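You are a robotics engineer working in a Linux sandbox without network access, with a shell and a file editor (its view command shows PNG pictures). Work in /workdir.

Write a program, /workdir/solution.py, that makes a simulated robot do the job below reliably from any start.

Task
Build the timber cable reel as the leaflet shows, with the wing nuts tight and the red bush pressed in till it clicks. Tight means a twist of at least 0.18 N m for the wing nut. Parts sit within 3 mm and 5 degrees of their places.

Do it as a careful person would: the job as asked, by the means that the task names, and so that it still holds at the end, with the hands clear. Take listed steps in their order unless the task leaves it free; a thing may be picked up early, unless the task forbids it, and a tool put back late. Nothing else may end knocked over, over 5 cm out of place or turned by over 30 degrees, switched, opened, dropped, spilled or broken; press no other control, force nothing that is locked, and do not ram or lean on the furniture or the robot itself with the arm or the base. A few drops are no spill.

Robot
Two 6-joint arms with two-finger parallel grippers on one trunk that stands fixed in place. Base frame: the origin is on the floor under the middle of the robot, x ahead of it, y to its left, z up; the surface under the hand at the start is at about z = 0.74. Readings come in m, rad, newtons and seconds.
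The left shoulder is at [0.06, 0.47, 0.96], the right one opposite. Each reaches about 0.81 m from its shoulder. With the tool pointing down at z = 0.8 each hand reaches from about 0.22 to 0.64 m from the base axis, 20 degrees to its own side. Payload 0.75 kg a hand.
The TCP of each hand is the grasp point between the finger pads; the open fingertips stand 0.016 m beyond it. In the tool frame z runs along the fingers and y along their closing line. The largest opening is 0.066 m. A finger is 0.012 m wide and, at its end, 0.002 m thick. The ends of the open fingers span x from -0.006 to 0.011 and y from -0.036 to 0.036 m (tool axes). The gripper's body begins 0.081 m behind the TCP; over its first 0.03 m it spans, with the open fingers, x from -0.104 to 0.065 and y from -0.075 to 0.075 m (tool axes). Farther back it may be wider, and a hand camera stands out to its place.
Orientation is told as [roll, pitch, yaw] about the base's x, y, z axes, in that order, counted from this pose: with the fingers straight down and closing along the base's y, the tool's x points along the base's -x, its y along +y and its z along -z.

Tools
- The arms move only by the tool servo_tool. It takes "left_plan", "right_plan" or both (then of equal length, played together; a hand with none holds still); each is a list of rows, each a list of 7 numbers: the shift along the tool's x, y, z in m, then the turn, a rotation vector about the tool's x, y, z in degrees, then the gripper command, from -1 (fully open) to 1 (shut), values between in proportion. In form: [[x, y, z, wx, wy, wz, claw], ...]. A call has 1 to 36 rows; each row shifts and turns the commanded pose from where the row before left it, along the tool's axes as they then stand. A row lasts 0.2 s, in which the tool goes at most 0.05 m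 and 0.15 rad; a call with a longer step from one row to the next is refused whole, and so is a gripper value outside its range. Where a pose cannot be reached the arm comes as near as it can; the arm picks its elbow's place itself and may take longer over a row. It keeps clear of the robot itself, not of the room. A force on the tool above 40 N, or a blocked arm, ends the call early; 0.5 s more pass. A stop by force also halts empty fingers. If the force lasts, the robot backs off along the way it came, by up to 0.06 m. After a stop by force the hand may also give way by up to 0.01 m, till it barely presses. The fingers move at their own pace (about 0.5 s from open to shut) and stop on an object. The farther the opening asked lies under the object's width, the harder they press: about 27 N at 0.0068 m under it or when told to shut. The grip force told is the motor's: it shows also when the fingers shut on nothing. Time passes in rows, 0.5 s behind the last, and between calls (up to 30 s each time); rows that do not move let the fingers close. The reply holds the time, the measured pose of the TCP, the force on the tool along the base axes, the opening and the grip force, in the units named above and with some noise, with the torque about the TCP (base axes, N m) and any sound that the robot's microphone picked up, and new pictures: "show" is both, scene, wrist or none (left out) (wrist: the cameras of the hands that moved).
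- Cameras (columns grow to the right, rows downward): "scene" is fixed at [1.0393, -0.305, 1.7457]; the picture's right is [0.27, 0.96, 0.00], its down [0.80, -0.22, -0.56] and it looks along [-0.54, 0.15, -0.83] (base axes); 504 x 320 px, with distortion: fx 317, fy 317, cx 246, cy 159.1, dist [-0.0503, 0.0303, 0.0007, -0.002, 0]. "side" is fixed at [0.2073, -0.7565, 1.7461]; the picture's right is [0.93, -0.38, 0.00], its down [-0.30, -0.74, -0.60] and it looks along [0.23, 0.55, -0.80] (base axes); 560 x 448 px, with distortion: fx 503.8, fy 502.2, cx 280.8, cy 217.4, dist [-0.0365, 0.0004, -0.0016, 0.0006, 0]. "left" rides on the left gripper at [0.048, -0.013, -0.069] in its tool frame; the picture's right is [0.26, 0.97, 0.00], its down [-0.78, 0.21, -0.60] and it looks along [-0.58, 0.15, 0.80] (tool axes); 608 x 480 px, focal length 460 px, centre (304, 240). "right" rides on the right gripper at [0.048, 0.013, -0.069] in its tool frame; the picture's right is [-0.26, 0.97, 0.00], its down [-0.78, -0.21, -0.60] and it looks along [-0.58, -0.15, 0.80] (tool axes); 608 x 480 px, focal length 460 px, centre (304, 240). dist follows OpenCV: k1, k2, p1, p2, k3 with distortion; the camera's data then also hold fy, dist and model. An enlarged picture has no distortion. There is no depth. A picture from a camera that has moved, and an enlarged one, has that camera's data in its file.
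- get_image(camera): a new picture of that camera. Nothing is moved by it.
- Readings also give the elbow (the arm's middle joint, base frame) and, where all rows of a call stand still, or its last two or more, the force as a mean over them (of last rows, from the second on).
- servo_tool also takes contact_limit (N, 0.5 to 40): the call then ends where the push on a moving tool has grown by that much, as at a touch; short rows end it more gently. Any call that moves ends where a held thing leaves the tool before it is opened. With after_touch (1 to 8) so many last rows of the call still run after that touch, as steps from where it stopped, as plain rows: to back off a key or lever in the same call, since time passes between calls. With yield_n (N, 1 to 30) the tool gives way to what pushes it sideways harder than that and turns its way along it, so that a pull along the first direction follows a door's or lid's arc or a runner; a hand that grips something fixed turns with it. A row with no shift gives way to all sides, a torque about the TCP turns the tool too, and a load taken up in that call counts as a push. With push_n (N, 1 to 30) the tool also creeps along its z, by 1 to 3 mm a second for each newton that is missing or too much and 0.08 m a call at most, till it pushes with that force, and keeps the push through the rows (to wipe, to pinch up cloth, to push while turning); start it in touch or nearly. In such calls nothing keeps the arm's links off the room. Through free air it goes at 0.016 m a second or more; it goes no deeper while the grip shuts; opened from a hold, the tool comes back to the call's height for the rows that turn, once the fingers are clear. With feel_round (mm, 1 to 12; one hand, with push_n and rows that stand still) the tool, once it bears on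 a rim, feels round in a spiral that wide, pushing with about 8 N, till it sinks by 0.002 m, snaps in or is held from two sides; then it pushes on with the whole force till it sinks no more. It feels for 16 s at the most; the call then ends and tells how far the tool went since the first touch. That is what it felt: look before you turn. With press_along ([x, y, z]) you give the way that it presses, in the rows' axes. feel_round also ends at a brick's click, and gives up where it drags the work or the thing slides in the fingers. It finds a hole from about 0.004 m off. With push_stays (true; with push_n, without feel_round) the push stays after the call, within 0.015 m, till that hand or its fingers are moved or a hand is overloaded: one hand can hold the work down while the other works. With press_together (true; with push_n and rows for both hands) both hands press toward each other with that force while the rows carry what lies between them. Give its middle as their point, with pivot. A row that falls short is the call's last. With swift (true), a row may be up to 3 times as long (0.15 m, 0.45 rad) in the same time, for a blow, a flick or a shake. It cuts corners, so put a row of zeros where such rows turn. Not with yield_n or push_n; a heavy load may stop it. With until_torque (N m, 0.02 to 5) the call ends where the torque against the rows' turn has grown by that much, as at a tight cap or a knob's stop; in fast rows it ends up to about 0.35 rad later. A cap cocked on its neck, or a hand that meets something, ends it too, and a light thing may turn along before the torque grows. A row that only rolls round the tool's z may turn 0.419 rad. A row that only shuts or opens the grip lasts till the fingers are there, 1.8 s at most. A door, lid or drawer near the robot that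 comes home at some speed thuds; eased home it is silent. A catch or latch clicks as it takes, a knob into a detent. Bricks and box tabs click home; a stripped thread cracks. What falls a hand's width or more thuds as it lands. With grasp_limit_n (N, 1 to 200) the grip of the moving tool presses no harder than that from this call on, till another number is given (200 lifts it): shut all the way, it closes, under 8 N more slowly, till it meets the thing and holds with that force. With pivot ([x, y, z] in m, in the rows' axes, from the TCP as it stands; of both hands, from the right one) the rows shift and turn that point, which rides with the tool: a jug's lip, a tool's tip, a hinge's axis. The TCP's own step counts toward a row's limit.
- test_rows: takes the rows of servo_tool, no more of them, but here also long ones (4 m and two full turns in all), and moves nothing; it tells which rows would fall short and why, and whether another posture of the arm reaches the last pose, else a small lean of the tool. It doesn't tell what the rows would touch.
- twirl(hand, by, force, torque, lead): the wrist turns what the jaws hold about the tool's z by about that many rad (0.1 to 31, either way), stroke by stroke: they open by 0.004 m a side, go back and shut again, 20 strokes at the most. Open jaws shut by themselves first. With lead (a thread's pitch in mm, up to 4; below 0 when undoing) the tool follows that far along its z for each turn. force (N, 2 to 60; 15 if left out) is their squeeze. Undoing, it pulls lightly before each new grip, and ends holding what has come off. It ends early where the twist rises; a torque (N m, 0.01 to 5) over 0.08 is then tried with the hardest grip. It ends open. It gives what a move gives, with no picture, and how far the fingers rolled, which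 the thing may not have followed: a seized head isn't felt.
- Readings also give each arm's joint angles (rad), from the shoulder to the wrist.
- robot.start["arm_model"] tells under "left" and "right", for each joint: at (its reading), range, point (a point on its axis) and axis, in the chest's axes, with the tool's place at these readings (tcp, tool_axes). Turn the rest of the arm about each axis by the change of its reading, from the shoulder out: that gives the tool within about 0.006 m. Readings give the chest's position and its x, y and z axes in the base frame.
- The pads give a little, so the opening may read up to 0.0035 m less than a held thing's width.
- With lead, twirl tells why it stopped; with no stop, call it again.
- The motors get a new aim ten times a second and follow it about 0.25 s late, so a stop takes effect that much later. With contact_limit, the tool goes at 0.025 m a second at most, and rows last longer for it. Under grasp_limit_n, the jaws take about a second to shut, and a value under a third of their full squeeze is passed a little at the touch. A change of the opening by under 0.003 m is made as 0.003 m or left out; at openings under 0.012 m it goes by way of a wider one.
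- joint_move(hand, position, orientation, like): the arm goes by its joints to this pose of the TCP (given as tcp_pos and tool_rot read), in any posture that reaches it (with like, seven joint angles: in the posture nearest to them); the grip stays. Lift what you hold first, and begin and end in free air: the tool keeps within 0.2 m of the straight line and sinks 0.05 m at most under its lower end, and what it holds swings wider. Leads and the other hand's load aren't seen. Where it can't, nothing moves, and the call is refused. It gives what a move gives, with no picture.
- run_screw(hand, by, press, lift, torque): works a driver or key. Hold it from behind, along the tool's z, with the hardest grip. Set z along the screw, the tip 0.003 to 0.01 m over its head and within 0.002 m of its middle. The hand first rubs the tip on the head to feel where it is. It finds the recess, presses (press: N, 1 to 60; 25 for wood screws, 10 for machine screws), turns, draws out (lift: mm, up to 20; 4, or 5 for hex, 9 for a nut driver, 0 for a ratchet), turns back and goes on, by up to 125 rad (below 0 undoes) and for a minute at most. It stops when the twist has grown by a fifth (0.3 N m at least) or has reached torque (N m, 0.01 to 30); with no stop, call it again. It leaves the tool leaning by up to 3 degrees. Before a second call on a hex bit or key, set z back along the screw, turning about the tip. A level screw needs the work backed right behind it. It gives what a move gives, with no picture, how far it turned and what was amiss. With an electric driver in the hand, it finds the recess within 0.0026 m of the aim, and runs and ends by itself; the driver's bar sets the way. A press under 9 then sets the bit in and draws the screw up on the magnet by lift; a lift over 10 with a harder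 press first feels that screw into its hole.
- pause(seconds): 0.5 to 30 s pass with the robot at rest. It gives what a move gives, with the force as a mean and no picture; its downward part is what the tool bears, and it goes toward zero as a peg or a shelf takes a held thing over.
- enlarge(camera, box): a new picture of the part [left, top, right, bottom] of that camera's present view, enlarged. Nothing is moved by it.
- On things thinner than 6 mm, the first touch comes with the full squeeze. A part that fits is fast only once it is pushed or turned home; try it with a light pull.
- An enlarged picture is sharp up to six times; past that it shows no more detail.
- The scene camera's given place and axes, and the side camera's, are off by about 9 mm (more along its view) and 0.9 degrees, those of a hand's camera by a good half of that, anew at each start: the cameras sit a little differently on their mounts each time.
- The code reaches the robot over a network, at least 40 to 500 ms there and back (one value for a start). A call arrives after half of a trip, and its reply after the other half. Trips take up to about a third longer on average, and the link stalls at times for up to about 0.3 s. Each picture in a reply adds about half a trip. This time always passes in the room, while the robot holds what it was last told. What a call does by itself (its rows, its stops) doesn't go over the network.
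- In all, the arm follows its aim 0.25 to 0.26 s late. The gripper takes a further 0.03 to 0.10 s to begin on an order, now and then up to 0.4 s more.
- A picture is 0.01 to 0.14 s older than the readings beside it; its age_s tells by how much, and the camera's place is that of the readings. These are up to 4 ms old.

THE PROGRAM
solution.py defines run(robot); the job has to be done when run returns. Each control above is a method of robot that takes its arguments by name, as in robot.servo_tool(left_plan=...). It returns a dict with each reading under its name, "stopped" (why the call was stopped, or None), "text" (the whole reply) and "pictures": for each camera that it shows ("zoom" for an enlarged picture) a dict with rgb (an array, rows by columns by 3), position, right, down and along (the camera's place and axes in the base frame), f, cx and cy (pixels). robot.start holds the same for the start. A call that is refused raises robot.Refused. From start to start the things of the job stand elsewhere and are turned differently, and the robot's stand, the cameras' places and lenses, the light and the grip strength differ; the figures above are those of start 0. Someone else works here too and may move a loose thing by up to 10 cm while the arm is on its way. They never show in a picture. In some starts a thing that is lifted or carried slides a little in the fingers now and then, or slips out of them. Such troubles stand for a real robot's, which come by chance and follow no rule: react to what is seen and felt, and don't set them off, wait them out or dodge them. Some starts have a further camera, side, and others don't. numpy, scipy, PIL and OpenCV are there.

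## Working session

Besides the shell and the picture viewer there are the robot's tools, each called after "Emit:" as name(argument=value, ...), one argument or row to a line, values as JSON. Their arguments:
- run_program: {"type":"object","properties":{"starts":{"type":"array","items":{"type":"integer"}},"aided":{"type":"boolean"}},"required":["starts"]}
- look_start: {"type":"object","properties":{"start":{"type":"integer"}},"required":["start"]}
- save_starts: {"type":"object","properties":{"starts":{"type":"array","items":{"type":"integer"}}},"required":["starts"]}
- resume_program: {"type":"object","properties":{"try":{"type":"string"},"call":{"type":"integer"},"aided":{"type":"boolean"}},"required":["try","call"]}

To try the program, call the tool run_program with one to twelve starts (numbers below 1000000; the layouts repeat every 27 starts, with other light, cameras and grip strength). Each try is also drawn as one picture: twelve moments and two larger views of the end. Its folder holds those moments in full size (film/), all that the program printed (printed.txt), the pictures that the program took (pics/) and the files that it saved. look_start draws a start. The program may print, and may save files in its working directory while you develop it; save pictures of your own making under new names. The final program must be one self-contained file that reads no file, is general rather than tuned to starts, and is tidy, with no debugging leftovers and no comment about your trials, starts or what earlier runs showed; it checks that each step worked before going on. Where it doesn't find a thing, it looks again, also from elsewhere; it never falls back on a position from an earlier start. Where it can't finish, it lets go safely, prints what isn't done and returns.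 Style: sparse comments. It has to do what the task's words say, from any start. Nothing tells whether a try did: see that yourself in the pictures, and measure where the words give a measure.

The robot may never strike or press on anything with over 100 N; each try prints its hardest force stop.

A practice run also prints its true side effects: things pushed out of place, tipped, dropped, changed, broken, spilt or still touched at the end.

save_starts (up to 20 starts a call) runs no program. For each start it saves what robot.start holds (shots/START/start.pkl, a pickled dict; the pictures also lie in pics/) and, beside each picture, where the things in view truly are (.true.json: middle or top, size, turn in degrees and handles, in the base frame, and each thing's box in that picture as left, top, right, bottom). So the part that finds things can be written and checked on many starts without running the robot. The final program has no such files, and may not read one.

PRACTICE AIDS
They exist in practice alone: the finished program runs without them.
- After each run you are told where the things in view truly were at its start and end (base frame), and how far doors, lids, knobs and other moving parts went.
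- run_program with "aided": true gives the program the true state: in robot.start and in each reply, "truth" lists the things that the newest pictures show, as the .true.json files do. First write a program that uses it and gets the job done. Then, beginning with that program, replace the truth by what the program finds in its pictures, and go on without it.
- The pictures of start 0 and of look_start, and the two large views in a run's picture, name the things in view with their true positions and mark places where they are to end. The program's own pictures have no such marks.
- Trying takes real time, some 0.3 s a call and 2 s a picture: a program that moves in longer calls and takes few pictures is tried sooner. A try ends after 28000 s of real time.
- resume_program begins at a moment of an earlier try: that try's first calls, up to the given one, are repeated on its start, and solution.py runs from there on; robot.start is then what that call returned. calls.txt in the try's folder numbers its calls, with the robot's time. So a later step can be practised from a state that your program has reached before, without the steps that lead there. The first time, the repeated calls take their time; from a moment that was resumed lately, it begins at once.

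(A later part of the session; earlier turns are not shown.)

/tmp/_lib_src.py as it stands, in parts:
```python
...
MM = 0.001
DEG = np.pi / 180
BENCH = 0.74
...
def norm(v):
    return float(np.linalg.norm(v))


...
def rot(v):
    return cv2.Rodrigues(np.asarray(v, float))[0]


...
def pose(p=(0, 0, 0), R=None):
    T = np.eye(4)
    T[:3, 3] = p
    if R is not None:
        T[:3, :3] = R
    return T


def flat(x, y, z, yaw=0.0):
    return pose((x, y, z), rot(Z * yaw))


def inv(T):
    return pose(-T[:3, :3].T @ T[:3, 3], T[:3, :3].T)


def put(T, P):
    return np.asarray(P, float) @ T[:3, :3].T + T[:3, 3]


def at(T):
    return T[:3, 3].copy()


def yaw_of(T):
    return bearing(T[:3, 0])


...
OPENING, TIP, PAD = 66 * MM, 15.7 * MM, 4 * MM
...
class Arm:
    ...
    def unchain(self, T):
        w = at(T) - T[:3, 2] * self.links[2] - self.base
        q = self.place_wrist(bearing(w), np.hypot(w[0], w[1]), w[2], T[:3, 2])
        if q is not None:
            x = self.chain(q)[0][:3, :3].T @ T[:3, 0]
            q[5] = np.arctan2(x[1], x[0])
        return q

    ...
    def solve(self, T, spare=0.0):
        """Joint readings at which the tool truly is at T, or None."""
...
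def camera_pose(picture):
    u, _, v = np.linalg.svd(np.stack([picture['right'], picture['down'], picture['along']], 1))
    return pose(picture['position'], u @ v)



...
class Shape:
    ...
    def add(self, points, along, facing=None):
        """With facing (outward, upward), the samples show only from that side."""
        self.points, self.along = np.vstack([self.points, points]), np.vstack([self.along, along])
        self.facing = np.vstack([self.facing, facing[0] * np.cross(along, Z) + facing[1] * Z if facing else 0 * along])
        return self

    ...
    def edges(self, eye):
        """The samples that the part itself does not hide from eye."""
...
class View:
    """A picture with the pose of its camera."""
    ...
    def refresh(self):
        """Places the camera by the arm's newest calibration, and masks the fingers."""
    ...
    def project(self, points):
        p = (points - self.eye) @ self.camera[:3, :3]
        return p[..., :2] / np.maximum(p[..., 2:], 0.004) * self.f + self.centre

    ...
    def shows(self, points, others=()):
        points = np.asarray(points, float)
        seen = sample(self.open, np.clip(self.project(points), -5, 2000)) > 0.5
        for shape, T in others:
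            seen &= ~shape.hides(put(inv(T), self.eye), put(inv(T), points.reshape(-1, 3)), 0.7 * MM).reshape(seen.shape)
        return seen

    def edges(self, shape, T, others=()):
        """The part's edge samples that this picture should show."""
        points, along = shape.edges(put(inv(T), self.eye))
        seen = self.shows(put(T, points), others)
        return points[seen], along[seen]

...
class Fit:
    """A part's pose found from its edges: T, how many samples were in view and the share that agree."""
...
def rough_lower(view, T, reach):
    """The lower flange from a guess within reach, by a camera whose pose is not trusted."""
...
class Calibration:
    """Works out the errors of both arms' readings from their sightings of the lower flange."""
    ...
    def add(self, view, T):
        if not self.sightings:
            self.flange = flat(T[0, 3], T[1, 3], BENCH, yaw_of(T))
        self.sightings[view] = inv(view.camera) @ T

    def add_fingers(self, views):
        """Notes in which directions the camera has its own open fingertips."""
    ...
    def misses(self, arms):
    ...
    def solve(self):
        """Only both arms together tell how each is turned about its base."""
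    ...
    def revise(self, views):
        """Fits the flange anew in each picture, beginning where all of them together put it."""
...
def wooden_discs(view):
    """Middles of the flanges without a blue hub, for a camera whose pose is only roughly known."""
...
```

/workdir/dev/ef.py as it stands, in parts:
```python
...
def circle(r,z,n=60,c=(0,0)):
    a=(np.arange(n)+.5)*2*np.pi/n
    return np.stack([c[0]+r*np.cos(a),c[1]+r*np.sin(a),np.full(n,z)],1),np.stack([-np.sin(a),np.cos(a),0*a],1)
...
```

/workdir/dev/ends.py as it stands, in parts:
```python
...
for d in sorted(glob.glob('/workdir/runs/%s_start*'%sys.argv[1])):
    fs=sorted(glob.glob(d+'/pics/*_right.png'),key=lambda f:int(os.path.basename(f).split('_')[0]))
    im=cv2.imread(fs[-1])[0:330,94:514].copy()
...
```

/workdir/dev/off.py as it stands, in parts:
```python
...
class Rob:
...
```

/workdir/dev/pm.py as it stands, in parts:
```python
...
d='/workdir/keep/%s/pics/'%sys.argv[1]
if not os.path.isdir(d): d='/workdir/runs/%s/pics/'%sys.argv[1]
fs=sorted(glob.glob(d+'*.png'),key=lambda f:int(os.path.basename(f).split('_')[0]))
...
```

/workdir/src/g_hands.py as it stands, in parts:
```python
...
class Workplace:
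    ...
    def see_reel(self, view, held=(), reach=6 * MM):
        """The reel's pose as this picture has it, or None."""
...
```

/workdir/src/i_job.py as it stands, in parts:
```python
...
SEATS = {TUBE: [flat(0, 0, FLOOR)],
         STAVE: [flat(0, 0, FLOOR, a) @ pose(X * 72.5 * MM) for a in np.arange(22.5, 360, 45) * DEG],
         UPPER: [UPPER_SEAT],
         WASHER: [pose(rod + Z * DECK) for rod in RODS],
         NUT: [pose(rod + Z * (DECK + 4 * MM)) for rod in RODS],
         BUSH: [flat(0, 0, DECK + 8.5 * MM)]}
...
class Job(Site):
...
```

View /workdir/v/a.png

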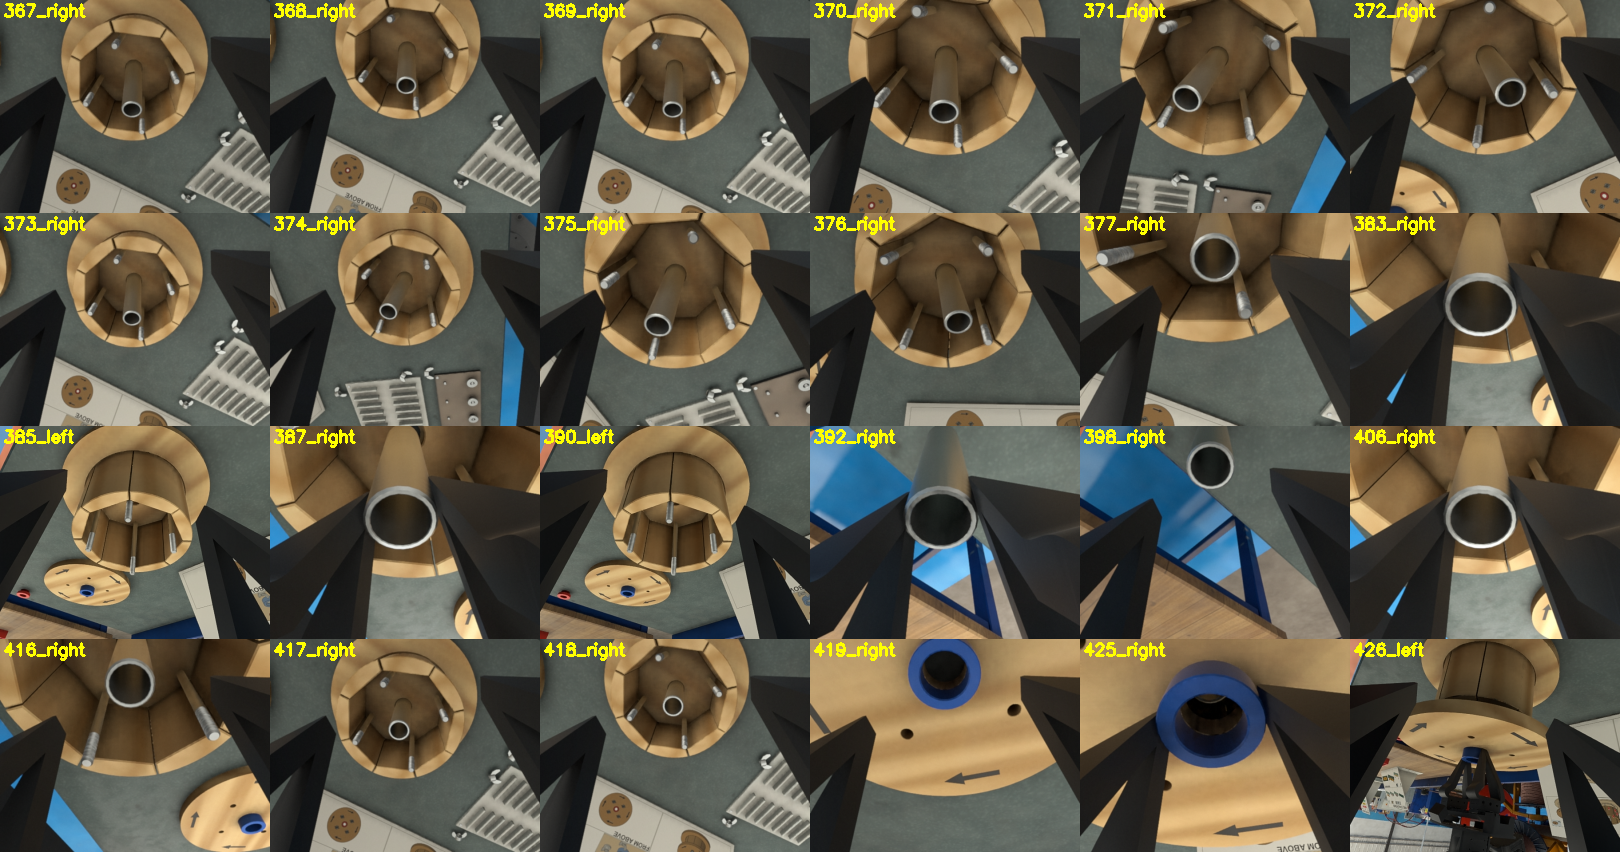

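```bash
cd /workdir/dev; cat off.py; cat ../src/x_dev.py; cat ../src/y_exp.py; ls ../shots | head -50 | tr '\n' ' '
```

```text
from lib import *
import gzip,os,time
_x=open('/workdir/src/x_dev.py').read()
exec(_x[_x.index('def _ids'):_x.index('class Fake')])
class Rob:
    class Refused(Exception): pass
    def __init__(s): s.start=pickle.load(open('/workdir/shots/0/start.pkl','rb'))
def ck(run,call):
    fs=sorted(glob.glob('/workdir/runs/%s/ck/*.pkl'%run))
    f=[f for f in fs if int(os.path.basename(f)[:4])<=call][-1]
    r=Rob(); job=restore(f,r)
    for k,v in Job(r).__dict__.items(): job.__dict__.setdefault(k,v)
    for p in job.loose:
        for k,v in Part(p.kind,p.T,p.rest).__dict__.items(): p.__dict__.setdefault(k,v)
    return job
def draw(job,marks=(),scale=1.4):
    h=job.heights()
    im=np.zeros(tuple(GRID)+(3,),np.uint8); im[job.top]=(70,110,70)
    im[h>0]=cv2.applyColorMap(np.clip(np.sqrt(h/0.34)*255,0,255).astype(np.uint8),cv2.COLORMAP_JET)[h>0]
    def px(p): c=cell_of(p); return int(c[1]),int(c[0])
    for a in job.arms:
        for r in (.4,.5,.58): cv2.circle(im,(int((a.base[1]-WORK_LOW[1])/CELL),int((a.base[0]-WORK_LOW[0])/CELL)),int(r/CELL),(200,200,200),1)
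    for m in marks: cv2.circle(im,px(m),3,(255,0,255),-1)
    for p in job.loose:
        if p.kind is NUT: cv2.line(im,px(p.middle),px(p.middle+p.T[:3,2]*.03),(255,255,255),1)
    return cv2.resize(im[::-1,::-1],None,fx=scale,fy=scale,interpolation=cv2.INTER_NEAREST)

import sys, os, pickle, gzip, time, traceback
sys.path.insert(0, '/workdir/dev')
from hook import Logged
DEV = {}
def log(*a):
    r = DEV['robot']
    print('%d %.0f' % (r.n, r.clock), *a, file=DEV['f'], flush=True)
def snap(tag, view, items, others=(), arm=None):
    if arm is not None:
        pickle.dump(dict(n=DEV['robot'].n, jpg=cv2.imencode('.jpg', view.rgb, [1, 97])[1], f=view.f, side=arm.side, q=view.q, error=arm.error, load=view.load, width=view.width, lens=arm.lens,
            kind=KINDS.index(arm.part.kind), grasp=[i for i, g in enumerate(arm.part.kind.grasps) if g.T is arm.grasp.T][0], held=arm.held, truth=arm.reply.get('truth')), DEV['hf']); DEV['hf'].flush()
    img = np.ascontiguousarray(view.rgb[..., ::-1]).copy()
    img = cv2.resize(img, None, fx=1.5, fy=1.5, interpolation=cv2.INTER_CUBIC)
    for k, (s, T) in enumerate(items):
        for u in view.project(put(T, view.edges(s, T, others if k == 0 else ())[0])):
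            cv2.circle(img, tuple(int(x) for x in np.round(((u + .5) * 1.5 - .5) * 16)), 16, [(0, 0, 255), (0, 255, 0)][k % 2], -1, cv2.LINE_AA, 4)
    cv2.putText(img, '%d %s' % (DEV['robot'].n, tag), (5, 22), 0, .8, (0, 255, 255), 2)
    os.makedirs('snaps', exist_ok=True)
    cv2.imwrite('snaps/%04d_%s.jpg' % (DEV['robot'].n, tag), img, [1, 85])
    DEV.setdefault('views', {})[DEV['robot'].n] = 1
    pickle.dump((DEV['robot'].n, tag, view.arm and (view.arm.side, view.arm.error, view.load), [T for _, T in items]), DEV['sf']); DEV['sf'].flush()
def rep(tag, arm):
    if tag in ('shut',): return
    r = arm.reply
    log('   ', tag, 'p', at(arm.tool) * 1e3, 'q6 %.3f' % r['right_joint angles'][6], 'w %.1f' % (r['right_width'] * 1e3), 'F', r['right_contact_force'], 'Tz', r['right_wrist_torque'][2], r['stopped'], r.get('sound', ''), 'sl', arm.slack * 1e3,
          [(t['centre'], t['tilt'], t['yaw']) for t in r.get('truth', []) if ('nut' in t['name'] or 'bush' in t['name']) and t['centre'][2] > .85] if r['pictures'] else '')
def _ids():
    d = {}
    for i, k in enumerate(KINDS):
        d['k%d' % i] = k; d['s%d' % i] = k.shape
        for j, r in enumerate(k.rests): d['r%d_%d' % (i, j)] = r
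        for j, g in enumerate(k.grasps): d['g%d_%d' % (i, j)] = g
    for c in (Job, Arm, Part, Bench, View, Rest, Shape, Grasp): d['c' + c.__name__] = c
    return d
def save(job, name):
    ids = {id(v): k for k, v in _ids().items()}; ids[id(job.robot)] = 'robot'
    class P(pickle.Pickler):
        def persistent_id(s, o): return ids.get(id(o))
    keep = [(a, a.reply, a.looked) for a in job.arms]
    for a in job.arms: a.reply = {k: ({} if k == 'pictures' else v) for k, v in a.reply.items()}; a.looked = None
    b = job.bench; job.bench = copy.copy(b)
    job.bench.plain = b.plain.astype(np.float16)
    os.makedirs('ck', exist_ok=True)
    with gzip.open(name, 'wb', 1) as f: P(f, 2).dump(job)
    job.bench = b
    for a, r, l in keep: a.reply, a.looked = r, l
def restore(name, robot):
    ids = _ids(); ids['robot'] = robot
    class U(pickle.Unpickler):
        def persistent_load(s, k): return ids[k]
    job = U(gzip.open(name)).load()
    b = job.bench; b.plain = b.plain.astype(float)
    return job
class Fake:
    def __init__(s, robot):
        s.start = pickle.load(open('/workdir/shots/0/start.pkl', 'rb'))
def run(robot):
    np.set_printoptions(precision=1, suppress=True, linewidth=190)
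    resumed = robot.start['clock'] > 0
    n0 = 0
    if resumed:
        import glob
        key = np.array([robot.start['right_tcp_pos'][i] + robot.start['left_tcp_pos'][i] for i in (0, 1)])
        print('key', key * 1e3, robot.start['clock'])
        want = open('/workdir/dev/resume.txt').read().split()
        name = glob.glob('/workdir/runs/%s/ck/%04d_*.pkl' % (want[0], int(want[1])))[0]
        print(name)
        n0 = int(os.path.basename(name).split('_')[0])
    robot = Logged(robot, n0)
    DEV.update(robot=robot, f=open('dbg.txt', 'w'), sf=open('snaps.pkl', 'wb'), hf=open('held.pkl', 'wb'))
    if resumed:
        job = restore(name, robot); log('resumed', name)
        for a in job.arms: a.read(robot.start)
        for p in job.loose:
            for k, v in Part(p.kind, p.T, p.rest).__dict__.items(): p.__dict__.setdefault(k, v)
        for k, v in Job(Fake(robot)).__dict__.items(): job.__dict__.setdefault(k, v)
    else:
        job = Job(robot)
    step = job.step
    def stepped():
        r = robot.last
        if job.top is not None and 'right_tcp_pos' in r and 'left_tcp_pos' in r:
            del job.step
            save(job, 'ck/%04d_%.4f_%.4f.pkl' % (robot.n, r['right_tcp_pos'][0] + r['left_tcp_pos'][0], r['right_tcp_pos'][1] + r['left_tcp_pos'][1]))
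            job.step = stepped
        log('=== step', len(job.built), 'cpu', round(time.process_time()), 'pics', robot.npic)
        return step()
    job.step = stepped
    try:
        if 'experiment' in globals(): experiment(job)
        else:
            trouble = job.work()
            job.finish()
            print('Not done: %s (%s).' % (job.undone(), trouble) if trouble else 'The reel is built.')
    except BaseException:
        log(traceback.format_exc()); print(traceback.format_exc()[-300:])
    print('built', len(job.built), 'calls', robot.n, 'pics', robot.npic, 'cpu', round(time.process_time()), 'clock', robot.clock)

def experiment(job):
    arm = job.right
    part = min(job.placed(STAVE), key=lambda p: p.middle[0])
    room = Room(job.heights(part))
    goals = [(0, flat(0.215, 0.045, BENCH + 6 * MM, (-115 + f) * DEG) @ pose(R=rot(Y * s * 17 * DEG))) for f, s in ((0, 1), (180, -1))]
    cost, grasp, goal = job.best_move(arm, room, part, STAVE.grasps, goals)
    log('drop', cost)
    job.pick(arm, part, grasp)
    tool = goal @ inv(arm.held)
    job.go(arm, moved(tool, Z * 0.03))
    arm.glide(tool, 0.01)
    job.let_go(arm, 20 * MM)
    job.find_again(part, np.array([0.2, -0.02, 0.75]))
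    def stop(seat): raise KeyboardInterrupt
    job.__class__.fit_upper = lambda s, seat: stop(seat)
    job.__class__.free_hemmed_in = lambda s: False
    job.loose = [p for p in job.loose if p.kind is not STAVE or p.middle[0] < 0.3]
    job.__class__.missing = lambda s, kind: 1 - len(s.placed(kind)) if kind is STAVE else 0
    job.__class__.lower_in = lambda s, *a, **k: stop(0)
    print(job.work())
0 1 10 11 12 13 14 15 16 17 18 19 2 20 21 22 23 24 25 26 27 28 29 3 4 5 6 7 8 9 
```

```bash
cd /workdir/dev; cat lib.py; cat > lean.py <<'E'
"""lean.py run_start last : tube lean through the stave phase, from the pictures of a clean run"""
from off import *
import json,sys
d='/workdir/runs/%s/pics/'%sys.argv[1]; last=int(sys.argv[2])
job=Job(Rob())
def load(f,width=OPENING):
    side='right' if 'right' in f else 'left'; arm=getattr(job,side)
    p=json.load(open(f[:-4]+'.json')); p['rgb']=cv2.imread(f)[...,::-1].copy()
    arm.q=arm.unchain(camera_pose(p)@inv(arm.lens)); arm.reply=dict(arm.reply); arm.reply[side+'_width']=width
    return View(p,arm)
num=lambda f:int(os.path.basename(f).split('_')[0])
fs=sorted(glob.glob(d+'*_right.png'),key=num)[1:]
views=[load(f) for f in fs[:9]]
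cal=Calibration([job.right],None)
g=max(wooden_discs(views[0]),key=first)[1]
cal.add(views[0],rough_lower(views[0],g,.08).T)
for v in views[1:]:
    v.refresh(); fit=rough_lower(v,cal.flange,.06)
    if fit.share>.65: cal.add(v,fit.T); cal.solve()
cal.add_fingers(views); cal.solve(); job.right.doubt=13; cal.revise(views); cal.solve()
print('cal',np.linalg.norm(cal.misses([job.right]),axis=1))
job.reel=cal.flange
fl=[f for f in fs if num(f)<=last]
v=load(fl[-1]); job.built=[(STAVE,s) for s in SEATS[STAVE]][:0]
T=rough_lower(v,flat(*[float(x) for x in sys.argv[3:5]],BENCH,float(sys.argv[5])*DEG),.02).T
job.reel=flat(T[0,3],T[1,3],BENCH,float(sys.argv[5])*DEG)
ims=[]
for f in [f for f in fl if num(f)>=int(sys.argv[6])][::-1]:
    im=cv2.imread(f); 
    held=im[330:400,250:360].max(2).mean()<0 or np.mean(im[400:470,230:380].max(2)<70)>.3
    v=load(f,.016 if held else OPENING)
    if norm((v.eye-at(job.reel))[:2])>.2 or not v.shows(put(job.reel,[[0,0,.016],[0,0,.06],[0,0,.12]])).any(): continue
    r=job.see_reel(v,reach=9*MM)
    if r is not None: job.reel=flat(r[0,3],r[1,3],BENCH,yaw_of(r))
    R=r if r is not None else job.reel
    T0=R@SEATS[TUBE][0]
    fits=[Fit([v],TUBE.shape,T0@pose(R=rot(np.r_[a,b,0])),[1*MM,1*MM,1*MM,.1,.1,.01],(9,5,3,2),prior=T0) for a in(-.1,0,.1) for b in(-.1,0,.1)]
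    fit=max(fits,key=lambda f:f.share*f.seen)
    print(num(f),'held' if held else 'open','reel',None if r is None else (at(r)[:2]*1e3).round(1),'tube share %.2f n %d lean'%(fit.share,fit.seen),(fit.T[:2,2]/DEG).round(1))
    for u in v.project(put(T0,TUBE.shape.edges(put(inv(T0),v.eye))[0])): cv2.circle(im,tuple(int(x) for x in u),2,(0,0,255),-1)
    cv2.putText(im,str(num(f)),(4,26),0,1,(0,255,255),2); ims.append(cv2.resize(im,(380,300),interpolation=cv2.INTER_AREA))
ims=ims[::-1][-25:]
while len(ims)%5: ims.append(ims[0]*0)
cv2.imwrite('/workdir/v/a.png',np.vstack([np.hstack(ims[i:i+5]) for i in range(0,len(ims),5)]))
E
python3 lean.py 041_start340 368 0.37 -0.183 -96 95
```

```text
import glob
_src=''.join(open(f).read()+'\n' for f in sorted(glob.glob('/workdir/src/[a-w]_*.py')))
open('/tmp/_lib_src.py','w').write(_src)
exec(compile(_src,'/tmp/_lib_src.py','exec'))
from hook import load,pic
import pickle,sys
np.set_printoptions(precision=2,suppress=True,linewidth=170)
class Fake:
    def __init__(s,start): s.start=start
def log(*a): pass
def snap(*a,**k): pass
cal [0.9  1.16 0.6  1.6  0.88 1.29 1.14 1.86 1.55]
368 open reel None tube share 0.55 n 128 lean [6.1 5. ]
367 open reel None tube share 0.53 n 128 lean [7.  5.6]
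365 open reel None tube share 0.74 n 41 lean [5.  4.8]
357 open reel None tube share 0.87 n 25 lean [3.2 3.4]
336 open reel [ 391.4 -166.1] tube share 0.53 n 43 lean [-5.9  1.5]
293 open reel None tube share 0.34 n 68 lean [-0.3  0.5]
286 open reel None tube share 0.53 n 23 lean [ 1.2 -3.4]
264 open reel [ 391.7 -164.9] tube share 0.86 n 26 lean [ 9.2 -3.2]
256 open reel None tube share 1.00 n 12 lean [ 9.  -3.2]
233 open reel None tube share 0.39 n 73 lean [0.6 6. ]
223 open reel None tube share 0.68 n 24 lean [-3.   2.6]
199 open reel [ 392.6 -164. ] tube share 0.41 n 25 lean [6.  5.7]
189 open reel None tube share 0.79 n 14 lean [-2.1  1.5]
131 open reel [ 392.7 -164.2] tube share 0.73 n 25 lean [ 1.6 -0.5]
122 open reel None tube share 0.83 n 15 lean [2.2 2.6]
116 open reel [ 392.5 -164.5] tube share 0.46 n 29 lean [ 0.5 -0.2]
99 open reel [ 392.7 -164.1] tube share 0.91 n 114 lean [0.3 0.1]
```

View /workdir/v/a.png

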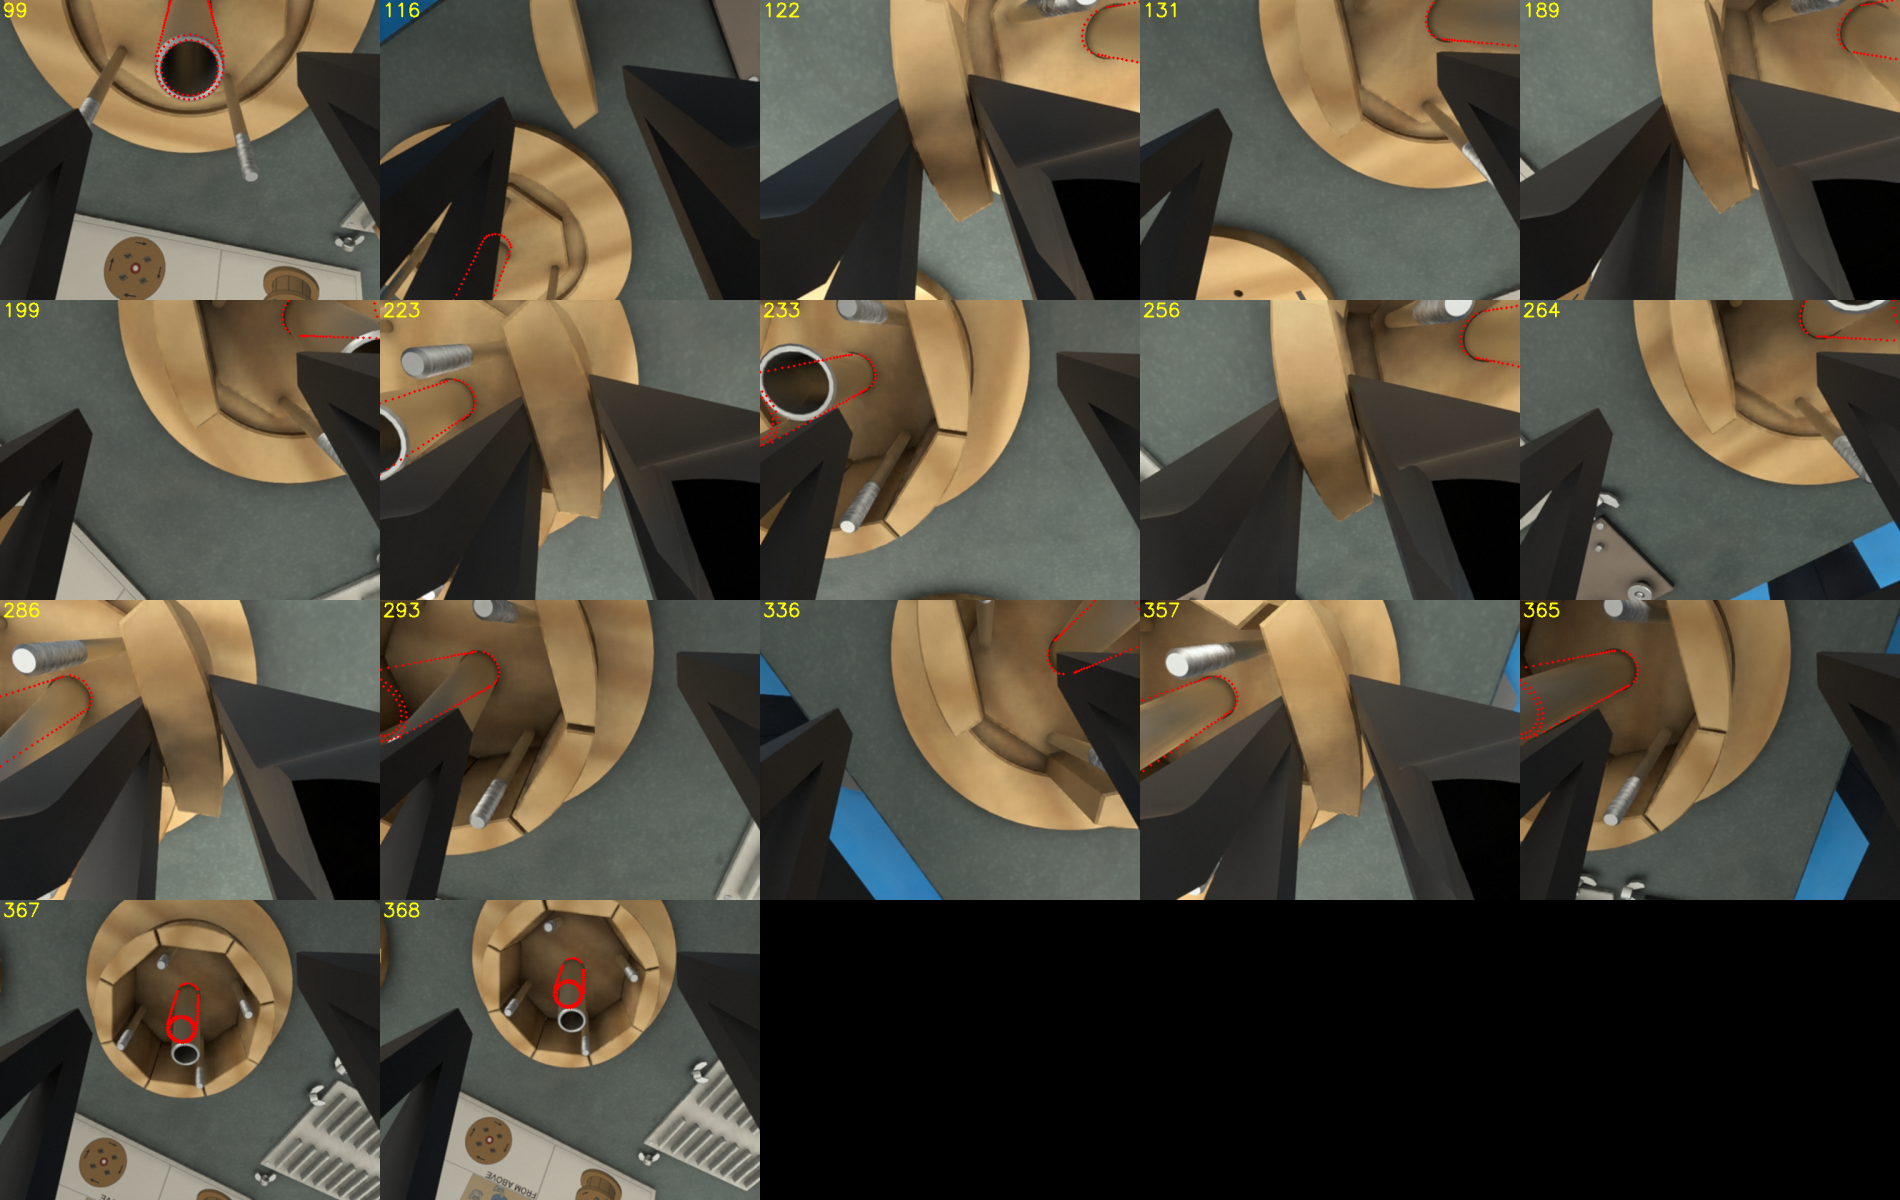

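```bash
cd /workdir; cmp solution.py keep/solution_040.py && echo kept; cat > solution.py <<'E'
def run(robot):
    s = robot.start
    print(s['clock'], 'R', s['right_tcp_pos'], s['right_tool_rot'], s['right_width'], 'L', s['left_tcp_pos'], s['left_width'])
    for cam in ('scene', 'side'):
        r = robot.get_image(camera=cam)
        print([t for t in r.get('truth', []) if 'tube' in t['name']])
E
sed -n 115,185p runs/041_start340/calls.txt | awk '{printf "%s:%.1f ", $1, $2-p; p=$2}'; echo; for n in 116_right 122_right 131_right 133_left 142_left 150_right 157_right 165_right 167_left 173_left 181_right 189_right; do echo $n $(cut -c1-150 runs/041_start340/pics/$n.json); done
```

```text
kept
115:296.8 116:1.5 117:0.8 118:0.7 119:1.2 120:1.4 121:5.2 122:6.2 123:1.1 124:1.3 125:0.8 126:0.8 127:1.1 128:1.4 129:4.6 130:1.6 131:0.8 132:0.7 133:1.2 134:1.2 135:1.3 136:2.2 137:5.2 138:6.2 139:1.1 140:1.4 141:1.1 142:1.4 143:4.4 144:1.5 145:0.8 146:0.8 147:1.1 148:1.4 149:5.6 150:5.8 151:1.1 152:1.4 153:0.8 154:0.7 155:0.8 156:1.2 157:1.3 158:4.6 159:1.4 160:0.8 161:0.8 162:0.7 163:0.8 164:1.2 165:1.1 166:1.4 167:2.2 168:5.7 169:4.2 170:1.2 171:1.4 172:1.1 173:1.4 174:4.4 175:1.6 176:0.8 177:0.8 178:1.1 179:1.5 180:5.6 181:5.8 182:1.1 183:1.3 184:0.8 185:0.8 
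116_right {"position": [0.2676, -0.0042, 0.9629], "right": [0.4772, 0.8761, -0.068], "down": [0.8341, -0.4273, 0.3489], "along": [0.2767, -0.2232, -0.9347], "f"
122_right {"position": [0.3377, -0.2236, 0.9446], "right": [0.5938, 0.8022, -0.0625], "down": [0.7671, -0.541, 0.345], "along": [0.2429, -0.2528, -0.9365], "f":
131_right {"position": [0.3545, -0.2134, 0.9658], "right": [0.6025, 0.795, -0.0706], "down": [0.7625, -0.5471, 0.3454], "along": [0.2359, -0.262, -0.9358], "f":
133_left {"position": [0.4244, 0.1475, 0.9698], "right": [-0.2305, 0.9729, 0.0172], "down": [0.9074, 0.2086, 0.3649], "along": [0.3514, 0.0997, -0.9309], "f":
142_left {"position": [0.2521, -0.0367, 0.952], "right": [-0.4731, 0.8805, 0.028], "down": [0.8283, 0.4337, 0.3549], "along": [0.3003, 0.1911, -0.9345], "f": 4
150_right {"position": [0.2016, -0.026, 0.9358], "right": [0.0013, 0.9986, 0.0538], "down": [0.6437, -0.0421, 0.7641], "along": [0.7653, 0.0337, -0.6428], "f":
157_right {"position": [0.3598, -0.2572, 0.9234], "right": [-0.1304, 0.9894, 0.0641], "down": [0.652, 0.0369, 0.7574], "along": [0.7469, 0.1406, -0.6499], "f":
165_right {"position": [0.3436, -0.2466, 0.943], "right": [-0.1304, 0.9897, 0.0583], "down": [0.6433, 0.0397, 0.7646], "along": [0.7545, 0.1372, -0.6418], "f":
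167_left {"position": [0.5394, 0.1193, 0.9692], "right": [0.2175, -0.9707, 0.1025], "down": [-0.9081, -0.1628, 0.3857], "along": [-0.3577, -0.177, -0.9169], "f
173_left {"position": [0.2557, 0.0077, 0.9467], "right": [0.9761, 0.216, 0.023], "down": [0.1894, -0.898, 0.3972], "along": [0.1065, -0.3833, -0.9175], "f": 46
181_right {"position": [0.26, -0.0248, 0.9625], "right": [-0.9693, 0.2438, -0.0327], "down": [0.2158, 0.9066, 0.3626], "along": [0.118, 0.3444, -0.9314], "f": 4
189_right {"position": [0.4502, -0.2147, 0.9474], "right": [-0.8002, 0.599, -0.03], "down": [0.5501, 0.7531, 0.3611], "along": [0.2389, 0.2724, -0.932], "f": 46
```

Emit:
resume_program(
  try="041_start340",
  call=143,
  aided=true,
)

```text
start 340: the program ran to its end; ended at 355 s after 2 calls; force stops 0; side effects: reel stave4 is still touched; picture: runs/042_start340/film.png
truly, at the start (base frame, m): lower flange middle [0.444, -0.107, 0.803], turned -92.0 degrees; spindle tube middle [0.512, -0.302, 0.797], turned -88.0 degrees; upper flange middle [0.508, -0.489, 0.756], turned 75.0 degrees; stave middle [0.435, 0.107, 0.796], turned -90.0 degrees; stave middle [0.435, 0.159, 0.796], turned -90.0 degrees; stave middle [0.435, 0.211, 0.796], turned -90.0 degrees; stave middle [0.435, 0.263, 0.796], turned -90.0 degrees; stave middle [0.53, 0.107, 0.796], turned -90.0 degrees; stave middle [0.53, 0.159, 0.796], turned -90.0 degrees; stave middle [0.53, 0.211, 0.796], turned -90.0 degrees; stave middle [0.53, 0.263, 0.796], turned -90.0 degrees; thick washer middle [0.275, 0.215, 0.758], turned -90.0 degrees; thick washer middle [0.275, 0.275, 0.758], turned -90.0 degrees; wing nut middle [0.582, 0.375, 0.748], turned 66.0 degrees; wing nut middle [0.369, 0.063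, 0.748], turned -95.0 degrees; wing nut middle [0.425, 0.063, 0.748], turned -135.0 degrees
truly, at the end (base frame, m): lower flange middle [0.387, -0.161, 0.803], turned -90.0 degrees; spindle tube middle [0.397, -0.155, 0.806], turned -65.0 degrees; upper flange middle [0.508, -0.489, 0.756], turned 75.0 degrees; stave middle [0.359, -0.227, 0.797], turned -113.0 degrees; stave middle [0.415, -0.228, 0.797], turned -68.0 degrees; stave middle [0.435, 0.211, 0.796], turned -90.0 degrees; stave middle [0.435, 0.263, 0.796], turned -90.0 degrees; stave middle [0.269, -0.013, 0.816], turned 0.0 degrees; stave middle [0.53, 0.159, 0.796], turned -90.0 degrees; stave middle [0.53, 0.211, 0.796], turned -90.0 degrees; stave middle [0.53, 0.263, 0.796], turned -90.0 degrees; thick washer middle [0.275, 0.095, 0.758], turned -90.0 degrees; thick washer middle [0.275, 0.155, 0.758], turned -90.0 degrees; thick washer middle [0.275, 0.215, 0.758], turned -90.0 degrees; thick washer middle [0.275, 0.275, 0.758], turned -90.0 degrees; wing nut middle [0.582, 0.375, 0.748], turned 66.0 degrees
354.7 R [0.1994, -0.617, 1.0319] [0.021, -0.009, 0.016] 0.066 L [0.2644, -0.0231, 0.8681] 0.0153
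[{'name': 'spindle tube', 'centre': [0.397, -0.155, 0.806], 'size': [0.026, 0.026, 0.114], 'yaw': -65.0, 'tilt': 13, 'foot_top_z': [0.747, 0.865]}]
[{'name': 'spindle tube', 'centre': [0.397, -0.155, 0.806], 'size': [0.026, 0.026, 0.114], 'yaw': -65.0, 'tilt': 13, 'foot_top_z': [0.747, 0.865]}]
```

Emit:
resume_program(
  try="041_start340",
  call=129,
  aided=true,
)

```text
start 340: the program ran to its end; ended at 325 s after 2 calls; force stops 0; side effects: reel stave1 is still touched; reel stave1 does not stay where it was left; picture: runs/043_start340/film.png
truly, at the start (base frame, m): lower flange middle [0.444, -0.107, 0.803], turned -92.0 degrees; spindle tube middle [0.512, -0.302, 0.797], turned -88.0 degrees; upper flange middle [0.508, -0.489, 0.756], turned 75.0 degrees; stave middle [0.435, 0.107, 0.796], turned -90.0 degrees; stave middle [0.435, 0.159, 0.796], turned -90.0 degrees; stave middle [0.435, 0.211, 0.796], turned -90.0 degrees; stave middle [0.435, 0.263, 0.796], turned -90.0 degrees; stave middle [0.53, 0.107, 0.796], turned -90.0 degrees; stave middle [0.53, 0.159, 0.796], turned -90.0 degrees; stave middle [0.53, 0.211, 0.796], turned -90.0 degrees; stave middle [0.53, 0.263, 0.796], turned -90.0 degrees; thick washer middle [0.275, 0.215, 0.758], turned -90.0 degrees; thick washer middle [0.275, 0.275, 0.758], turned -90.0 degrees; wing nut middle [0.582, 0.375, 0.748], turned 66.0 degrees; wing nut middle [0.369, 0.063, 0.748], turned -95.0 degrees; wing nut middle [0.425, 0.063, 0.748], turned -135.0 degrees
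truly, at the end (base frame, m): lower flange middle [0.387, -0.161, 0.803], turned -90.0 degrees; spindle tube middle [0.397, -0.155, 0.806], turned -65.0 degrees; upper flange middle [0.508, -0.489, 0.756], turned 75.0 degrees; stave middle [0.359, -0.227, 0.797], turned -113.0 degrees; stave middle [0.42, -0.243, 0.82], turned -68.0 degrees; stave middle [0.435, 0.211, 0.796], turned -90.0 degrees; stave middle [0.435, 0.263, 0.796], turned -90.0 degrees; stave middle [0.53, 0.107, 0.796], turned -90.0 degrees; stave middle [0.53, 0.159, 0.796], turned -90.0 degrees; stave middle [0.53, 0.211, 0.796], turned -90.0 degrees; stave middle [0.53, 0.263, 0.796], turned -90.0 degrees; thick washer middle [0.275, 0.095, 0.758], turned -90.0 degrees; thick washer middle [0.275, 0.155, 0.758], turned -90.0 degrees; thick washer middle [0.275, 0.215, 0.758], turned -90.0 degrees; thick washer middle [0.275, 0.275, 0.758], turned -90.0 degrees; wing nut middle [0.582, 0.375, 0.748], turned 66.0 degrees
324.9 R [0.4229, -0.2459, 0.8665] [0.005, -0.231, 0.383] 0.0153 L [0.205, 0.6166, 1.0311] 0.0282
[{'name': 'spindle tube', 'centre': [0.397, -0.155, 0.806], 'size': [0.026, 0.026, 0.114], 'yaw': -65.0, 'tilt': 13, 'foot_top_z': [0.747, 0.865]}]
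[{'name': 'spindle tube', 'centre': [0.397, -0.155, 0.806], 'size': [0.026, 0.026, 0.114], 'yaw': -65.0, 'tilt': 13, 'foot_top_z': [0.747, 0.865]}]
```

Emit:
resume_program(
  try="041_start340",
  call=128,
  aided=true,
)

```text
start 340: the program ran to its end; ended at 321 s after 2 calls; force stops 0; side effects: reel stave1 is still touched; picture: runs/044_start340/film.png
truly, at the start (base frame, m): lower flange middle [0.444, -0.107, 0.803], turned -92.0 degrees; spindle tube middle [0.512, -0.302, 0.797], turned -88.0 degrees; upper flange middle [0.508, -0.489, 0.756], turned 75.0 degrees; stave middle [0.435, 0.107, 0.796], turned -90.0 degrees; stave middle [0.435, 0.159, 0.796], turned -90.0 degrees; stave middle [0.435, 0.211, 0.796], turned -90.0 degrees; stave middle [0.435, 0.263, 0.796], turned -90.0 degrees; stave middle [0.53, 0.107, 0.796], turned -90.0 degrees; stave middle [0.53, 0.159, 0.796], turned -90.0 degrees; stave middle [0.53, 0.211, 0.796], turned -90.0 degrees; stave middle [0.53, 0.263, 0.796], turned -90.0 degrees; thick washer middle [0.275, 0.215, 0.758], turned -90.0 degrees; thick washer middle [0.275, 0.275, 0.758], turned -90.0 degrees; wing nut middle [0.582, 0.375, 0.748], turned 66.0 degrees; wing nut middle [0.369, 0.063, 0.748], turned -95.0 degrees; wing nut middle [0.425, 0.063, 0.748], turned -135.0 degrees
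truly, at the end (base frame, m): lower flange middle [0.387, -0.161, 0.803], turned -90.0 degrees; spindle tube middle [0.397, -0.155, 0.806], turned -65.0 degrees; upper flange middle [0.508, -0.489, 0.756], turned 75.0 degrees; stave middle [0.359, -0.227, 0.797], turned -113.0 degrees; stave middle [0.273, -0.017, 0.818], turned -74.0 degrees; stave middle [0.435, 0.211, 0.796], turned -90.0 degrees; stave middle [0.435, 0.263, 0.796], turned -90.0 degrees; stave middle [0.53, 0.107, 0.796], turned -90.0 degrees; stave middle [0.53, 0.159, 0.796], turned -90.0 degrees; stave middle [0.53, 0.211, 0.796], turned -90.0 degrees; stave middle [0.53, 0.263, 0.796], turned -90.0 degrees; thick washer middle [0.275, 0.095, 0.758], turned -90.0 degrees; thick washer middle [0.275, 0.155, 0.758], turned -90.0 degrees; thick washer middle [0.275, 0.215, 0.758], turned -90.0 degrees; thick washer middle [0.275, 0.275, 0.758], turned -90.0 degrees; wing nut middle [0.582, 0.375, 0.748], turned 66.0 degrees
320.3 R [0.2771, -0.0219, 0.8636] [-0.023, -0.232, 0.278] 0.0153 L [0.2053, 0.6167, 1.0312] 0.0282
[{'name': 'spindle tube', 'centre': [0.397, -0.155, 0.806], 'size': [0.026, 0.026, 0.114], 'yaw': -65.0, 'tilt': 13, 'foot_top_z': [0.747, 0.865]}]
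[{'name': 'spindle tube', 'centre': [0.397, -0.155, 0.806], 'size': [0.026, 0.026, 0.114], 'yaw': -65.0, 'tilt': 13, 'foot_top_z': [0.747, 0.865]}]
```

```bash
cd /workdir; sed -n 60,130p runs/041_start340/calls.txt | awk '{printf "%s:%.1f ", $1, $2-p; p=$2}'; echo; for n in 081_right 091_right 099_right 101_left 108_left; do echo $n $(cut -c1-150 runs/041_start340/pics/$n.json); done
```

```text
60:195.7 61:3.8 62:1.1 63:1.2 64:0.8 65:0.8 66:0.8 67:0.7 68:1.2 69:1.4 70:4.0 71:1.4 72:0.7 73:0.8 74:1.2 75:1.1 76:1.4 77:2.2 78:6.1 79:4.6 80:1.1 81:1.1 82:0.8 83:1.2 84:1.3 85:2.2 86:1.5 87:0.8 88:0.8 89:1.1 90:1.4 91:5.5 92:5.8 93:1.1 94:1.3 95:1.2 96:1.4 97:4.2 98:1.5 99:0.8 100:0.8 101:0.7 102:1.2 103:1.2 104:1.5 105:1.8 106:7.7 107:4.4 108:1.2 109:0.8 110:1.3 111:0.8 112:0.7 113:1.2 114:1.4 115:3.0 116:1.5 117:0.8 118:0.7 119:1.2 120:1.4 121:5.2 122:6.2 123:1.1 124:1.3 125:0.8 126:0.8 127:1.1 128:1.4 129:4.6 130:1.6 
081_right {"position": [0.4678, -0.3171, 0.9642], "right": [-0.2711, 0.9624, 0.0189], "down": [0.7849, 0.2096, 0.5831], "along": [0.5571, 0.1729, -0.8122], "f":
091_right {"position": [0.3436, -0.176, 0.9567], "right": [-0.2606, 0.9655, 0.0086], "down": [0.7888, 0.2078, 0.5785], "along": [0.5567, 0.1575, -0.8156], "f":
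099_right {"position": [0.344, -0.1765, 0.9699], "right": [-0.2642, 0.9645, 0.0095], "down": [0.7864, 0.2096, 0.5811], "along": [0.5585, 0.161, -0.8138], "f": 4
101_left {"position": [0.4215, 0.0954, 0.9724], "right": [-0.2142, 0.9767, 0.0167], "down": [0.909, 0.193, 0.3692], "along": [0.3574, 0.0942, -0.9292], "f": 46
108_left {"position": [0.2418, -0.0255, 0.9521], "right": [0.028, 0.9995, 0.0144], "down": [0.93, -0.0314, 0.3662], "along": [0.3665, 0.0031, -0.9304], "f": 46
```

Emit:
resume_program(
  try="041_start340",
  call=100,
  aided=true,
)

```text
start 340: the program ran to its end; ended at 268 s after 2 calls; force stops 0; side effects: reel stave0 is still touched; picture: runs/045_start340/film.png
truly, at the start (base frame, m): lower flange middle [0.444, -0.107, 0.803], turned -92.0 degrees; spindle tube middle [0.512, -0.302, 0.797], turned -88.0 degrees; upper flange middle [0.508, -0.489, 0.756], turned 75.0 degrees; stave middle [0.435, 0.107, 0.796], turned -90.0 degrees; stave middle [0.435, 0.159, 0.796], turned -90.0 degrees; stave middle [0.435, 0.211, 0.796], turned -90.0 degrees; stave middle [0.435, 0.263, 0.796], turned -90.0 degrees; stave middle [0.53, 0.107, 0.796], turned -90.0 degrees; stave middle [0.53, 0.159, 0.796], turned -90.0 degrees; stave middle [0.53, 0.211, 0.796], turned -90.0 degrees; stave middle [0.53, 0.263, 0.796], turned -90.0 degrees; thick washer middle [0.275, 0.215, 0.758], turned -90.0 degrees; thick washer middle [0.275, 0.275, 0.758], turned -90.0 degrees; wing nut middle [0.582, 0.375, 0.748], turned 66.0 degrees; wing nut middle [0.369, 0.063, 0.748], turned -95.0 degrees; wing nut middle [0.425, 0.063, 0.748], turned -135.0 degrees
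truly, at the end (base frame, m): lower flange middle [0.388, -0.161, 0.803], turned -90.0 degrees; spindle tube middle [0.388, -0.161, 0.804], turned -88.0 degrees; upper flange middle [0.508, -0.489, 0.756], turned 75.0 degrees; stave middle [0.361, -0.227, 0.807], turned -113.0 degrees; stave middle [0.435, 0.159, 0.796], turned -90.0 degrees; stave middle [0.435, 0.211, 0.796], turned -90.0 degrees; stave middle [0.435, 0.263, 0.796], turned -90.0 degrees; stave middle [0.53, 0.107, 0.796], turned -90.0 degrees; stave middle [0.53, 0.159, 0.796], turned -90.0 degrees; stave middle [0.53, 0.211, 0.796], turned -90.0 degrees; stave middle [0.53, 0.263, 0.796], turned -90.0 degrees; thick washer middle [0.275, 0.095, 0.758], turned -90.0 degrees; thick washer middle [0.275, 0.155, 0.758], turned -90.0 degrees; thick washer middle [0.275, 0.215, 0.758], turned -90.0 degrees; thick washer middle [0.275, 0.275, 0.758], turned -90.0 degrees; wing nut middle [0.582, 0.375, 0.748], turned 66.0 degrees
267.9 R [0.366, -0.2313, 0.8542] [0.022, 0.281, -0.385] 0.015 L [0.2055, 0.6168, 1.0327] 0.0282
[{'name': 'spindle tube', 'centre': [0.388, -0.161, 0.804], 'size': [0.026, 0.026, 0.114], 'yaw': -88.0, 'tilt': 0, 'foot_top_z': [0.747, 0.861]}]
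[{'name': 'spindle tube', 'centre': [0.388, -0.161, 0.804], 'size': [0.026, 0.026, 0.114], 'yaw': -88.0, 'tilt': 0, 'foot_top_z': [0.747, 0.861]}]
```

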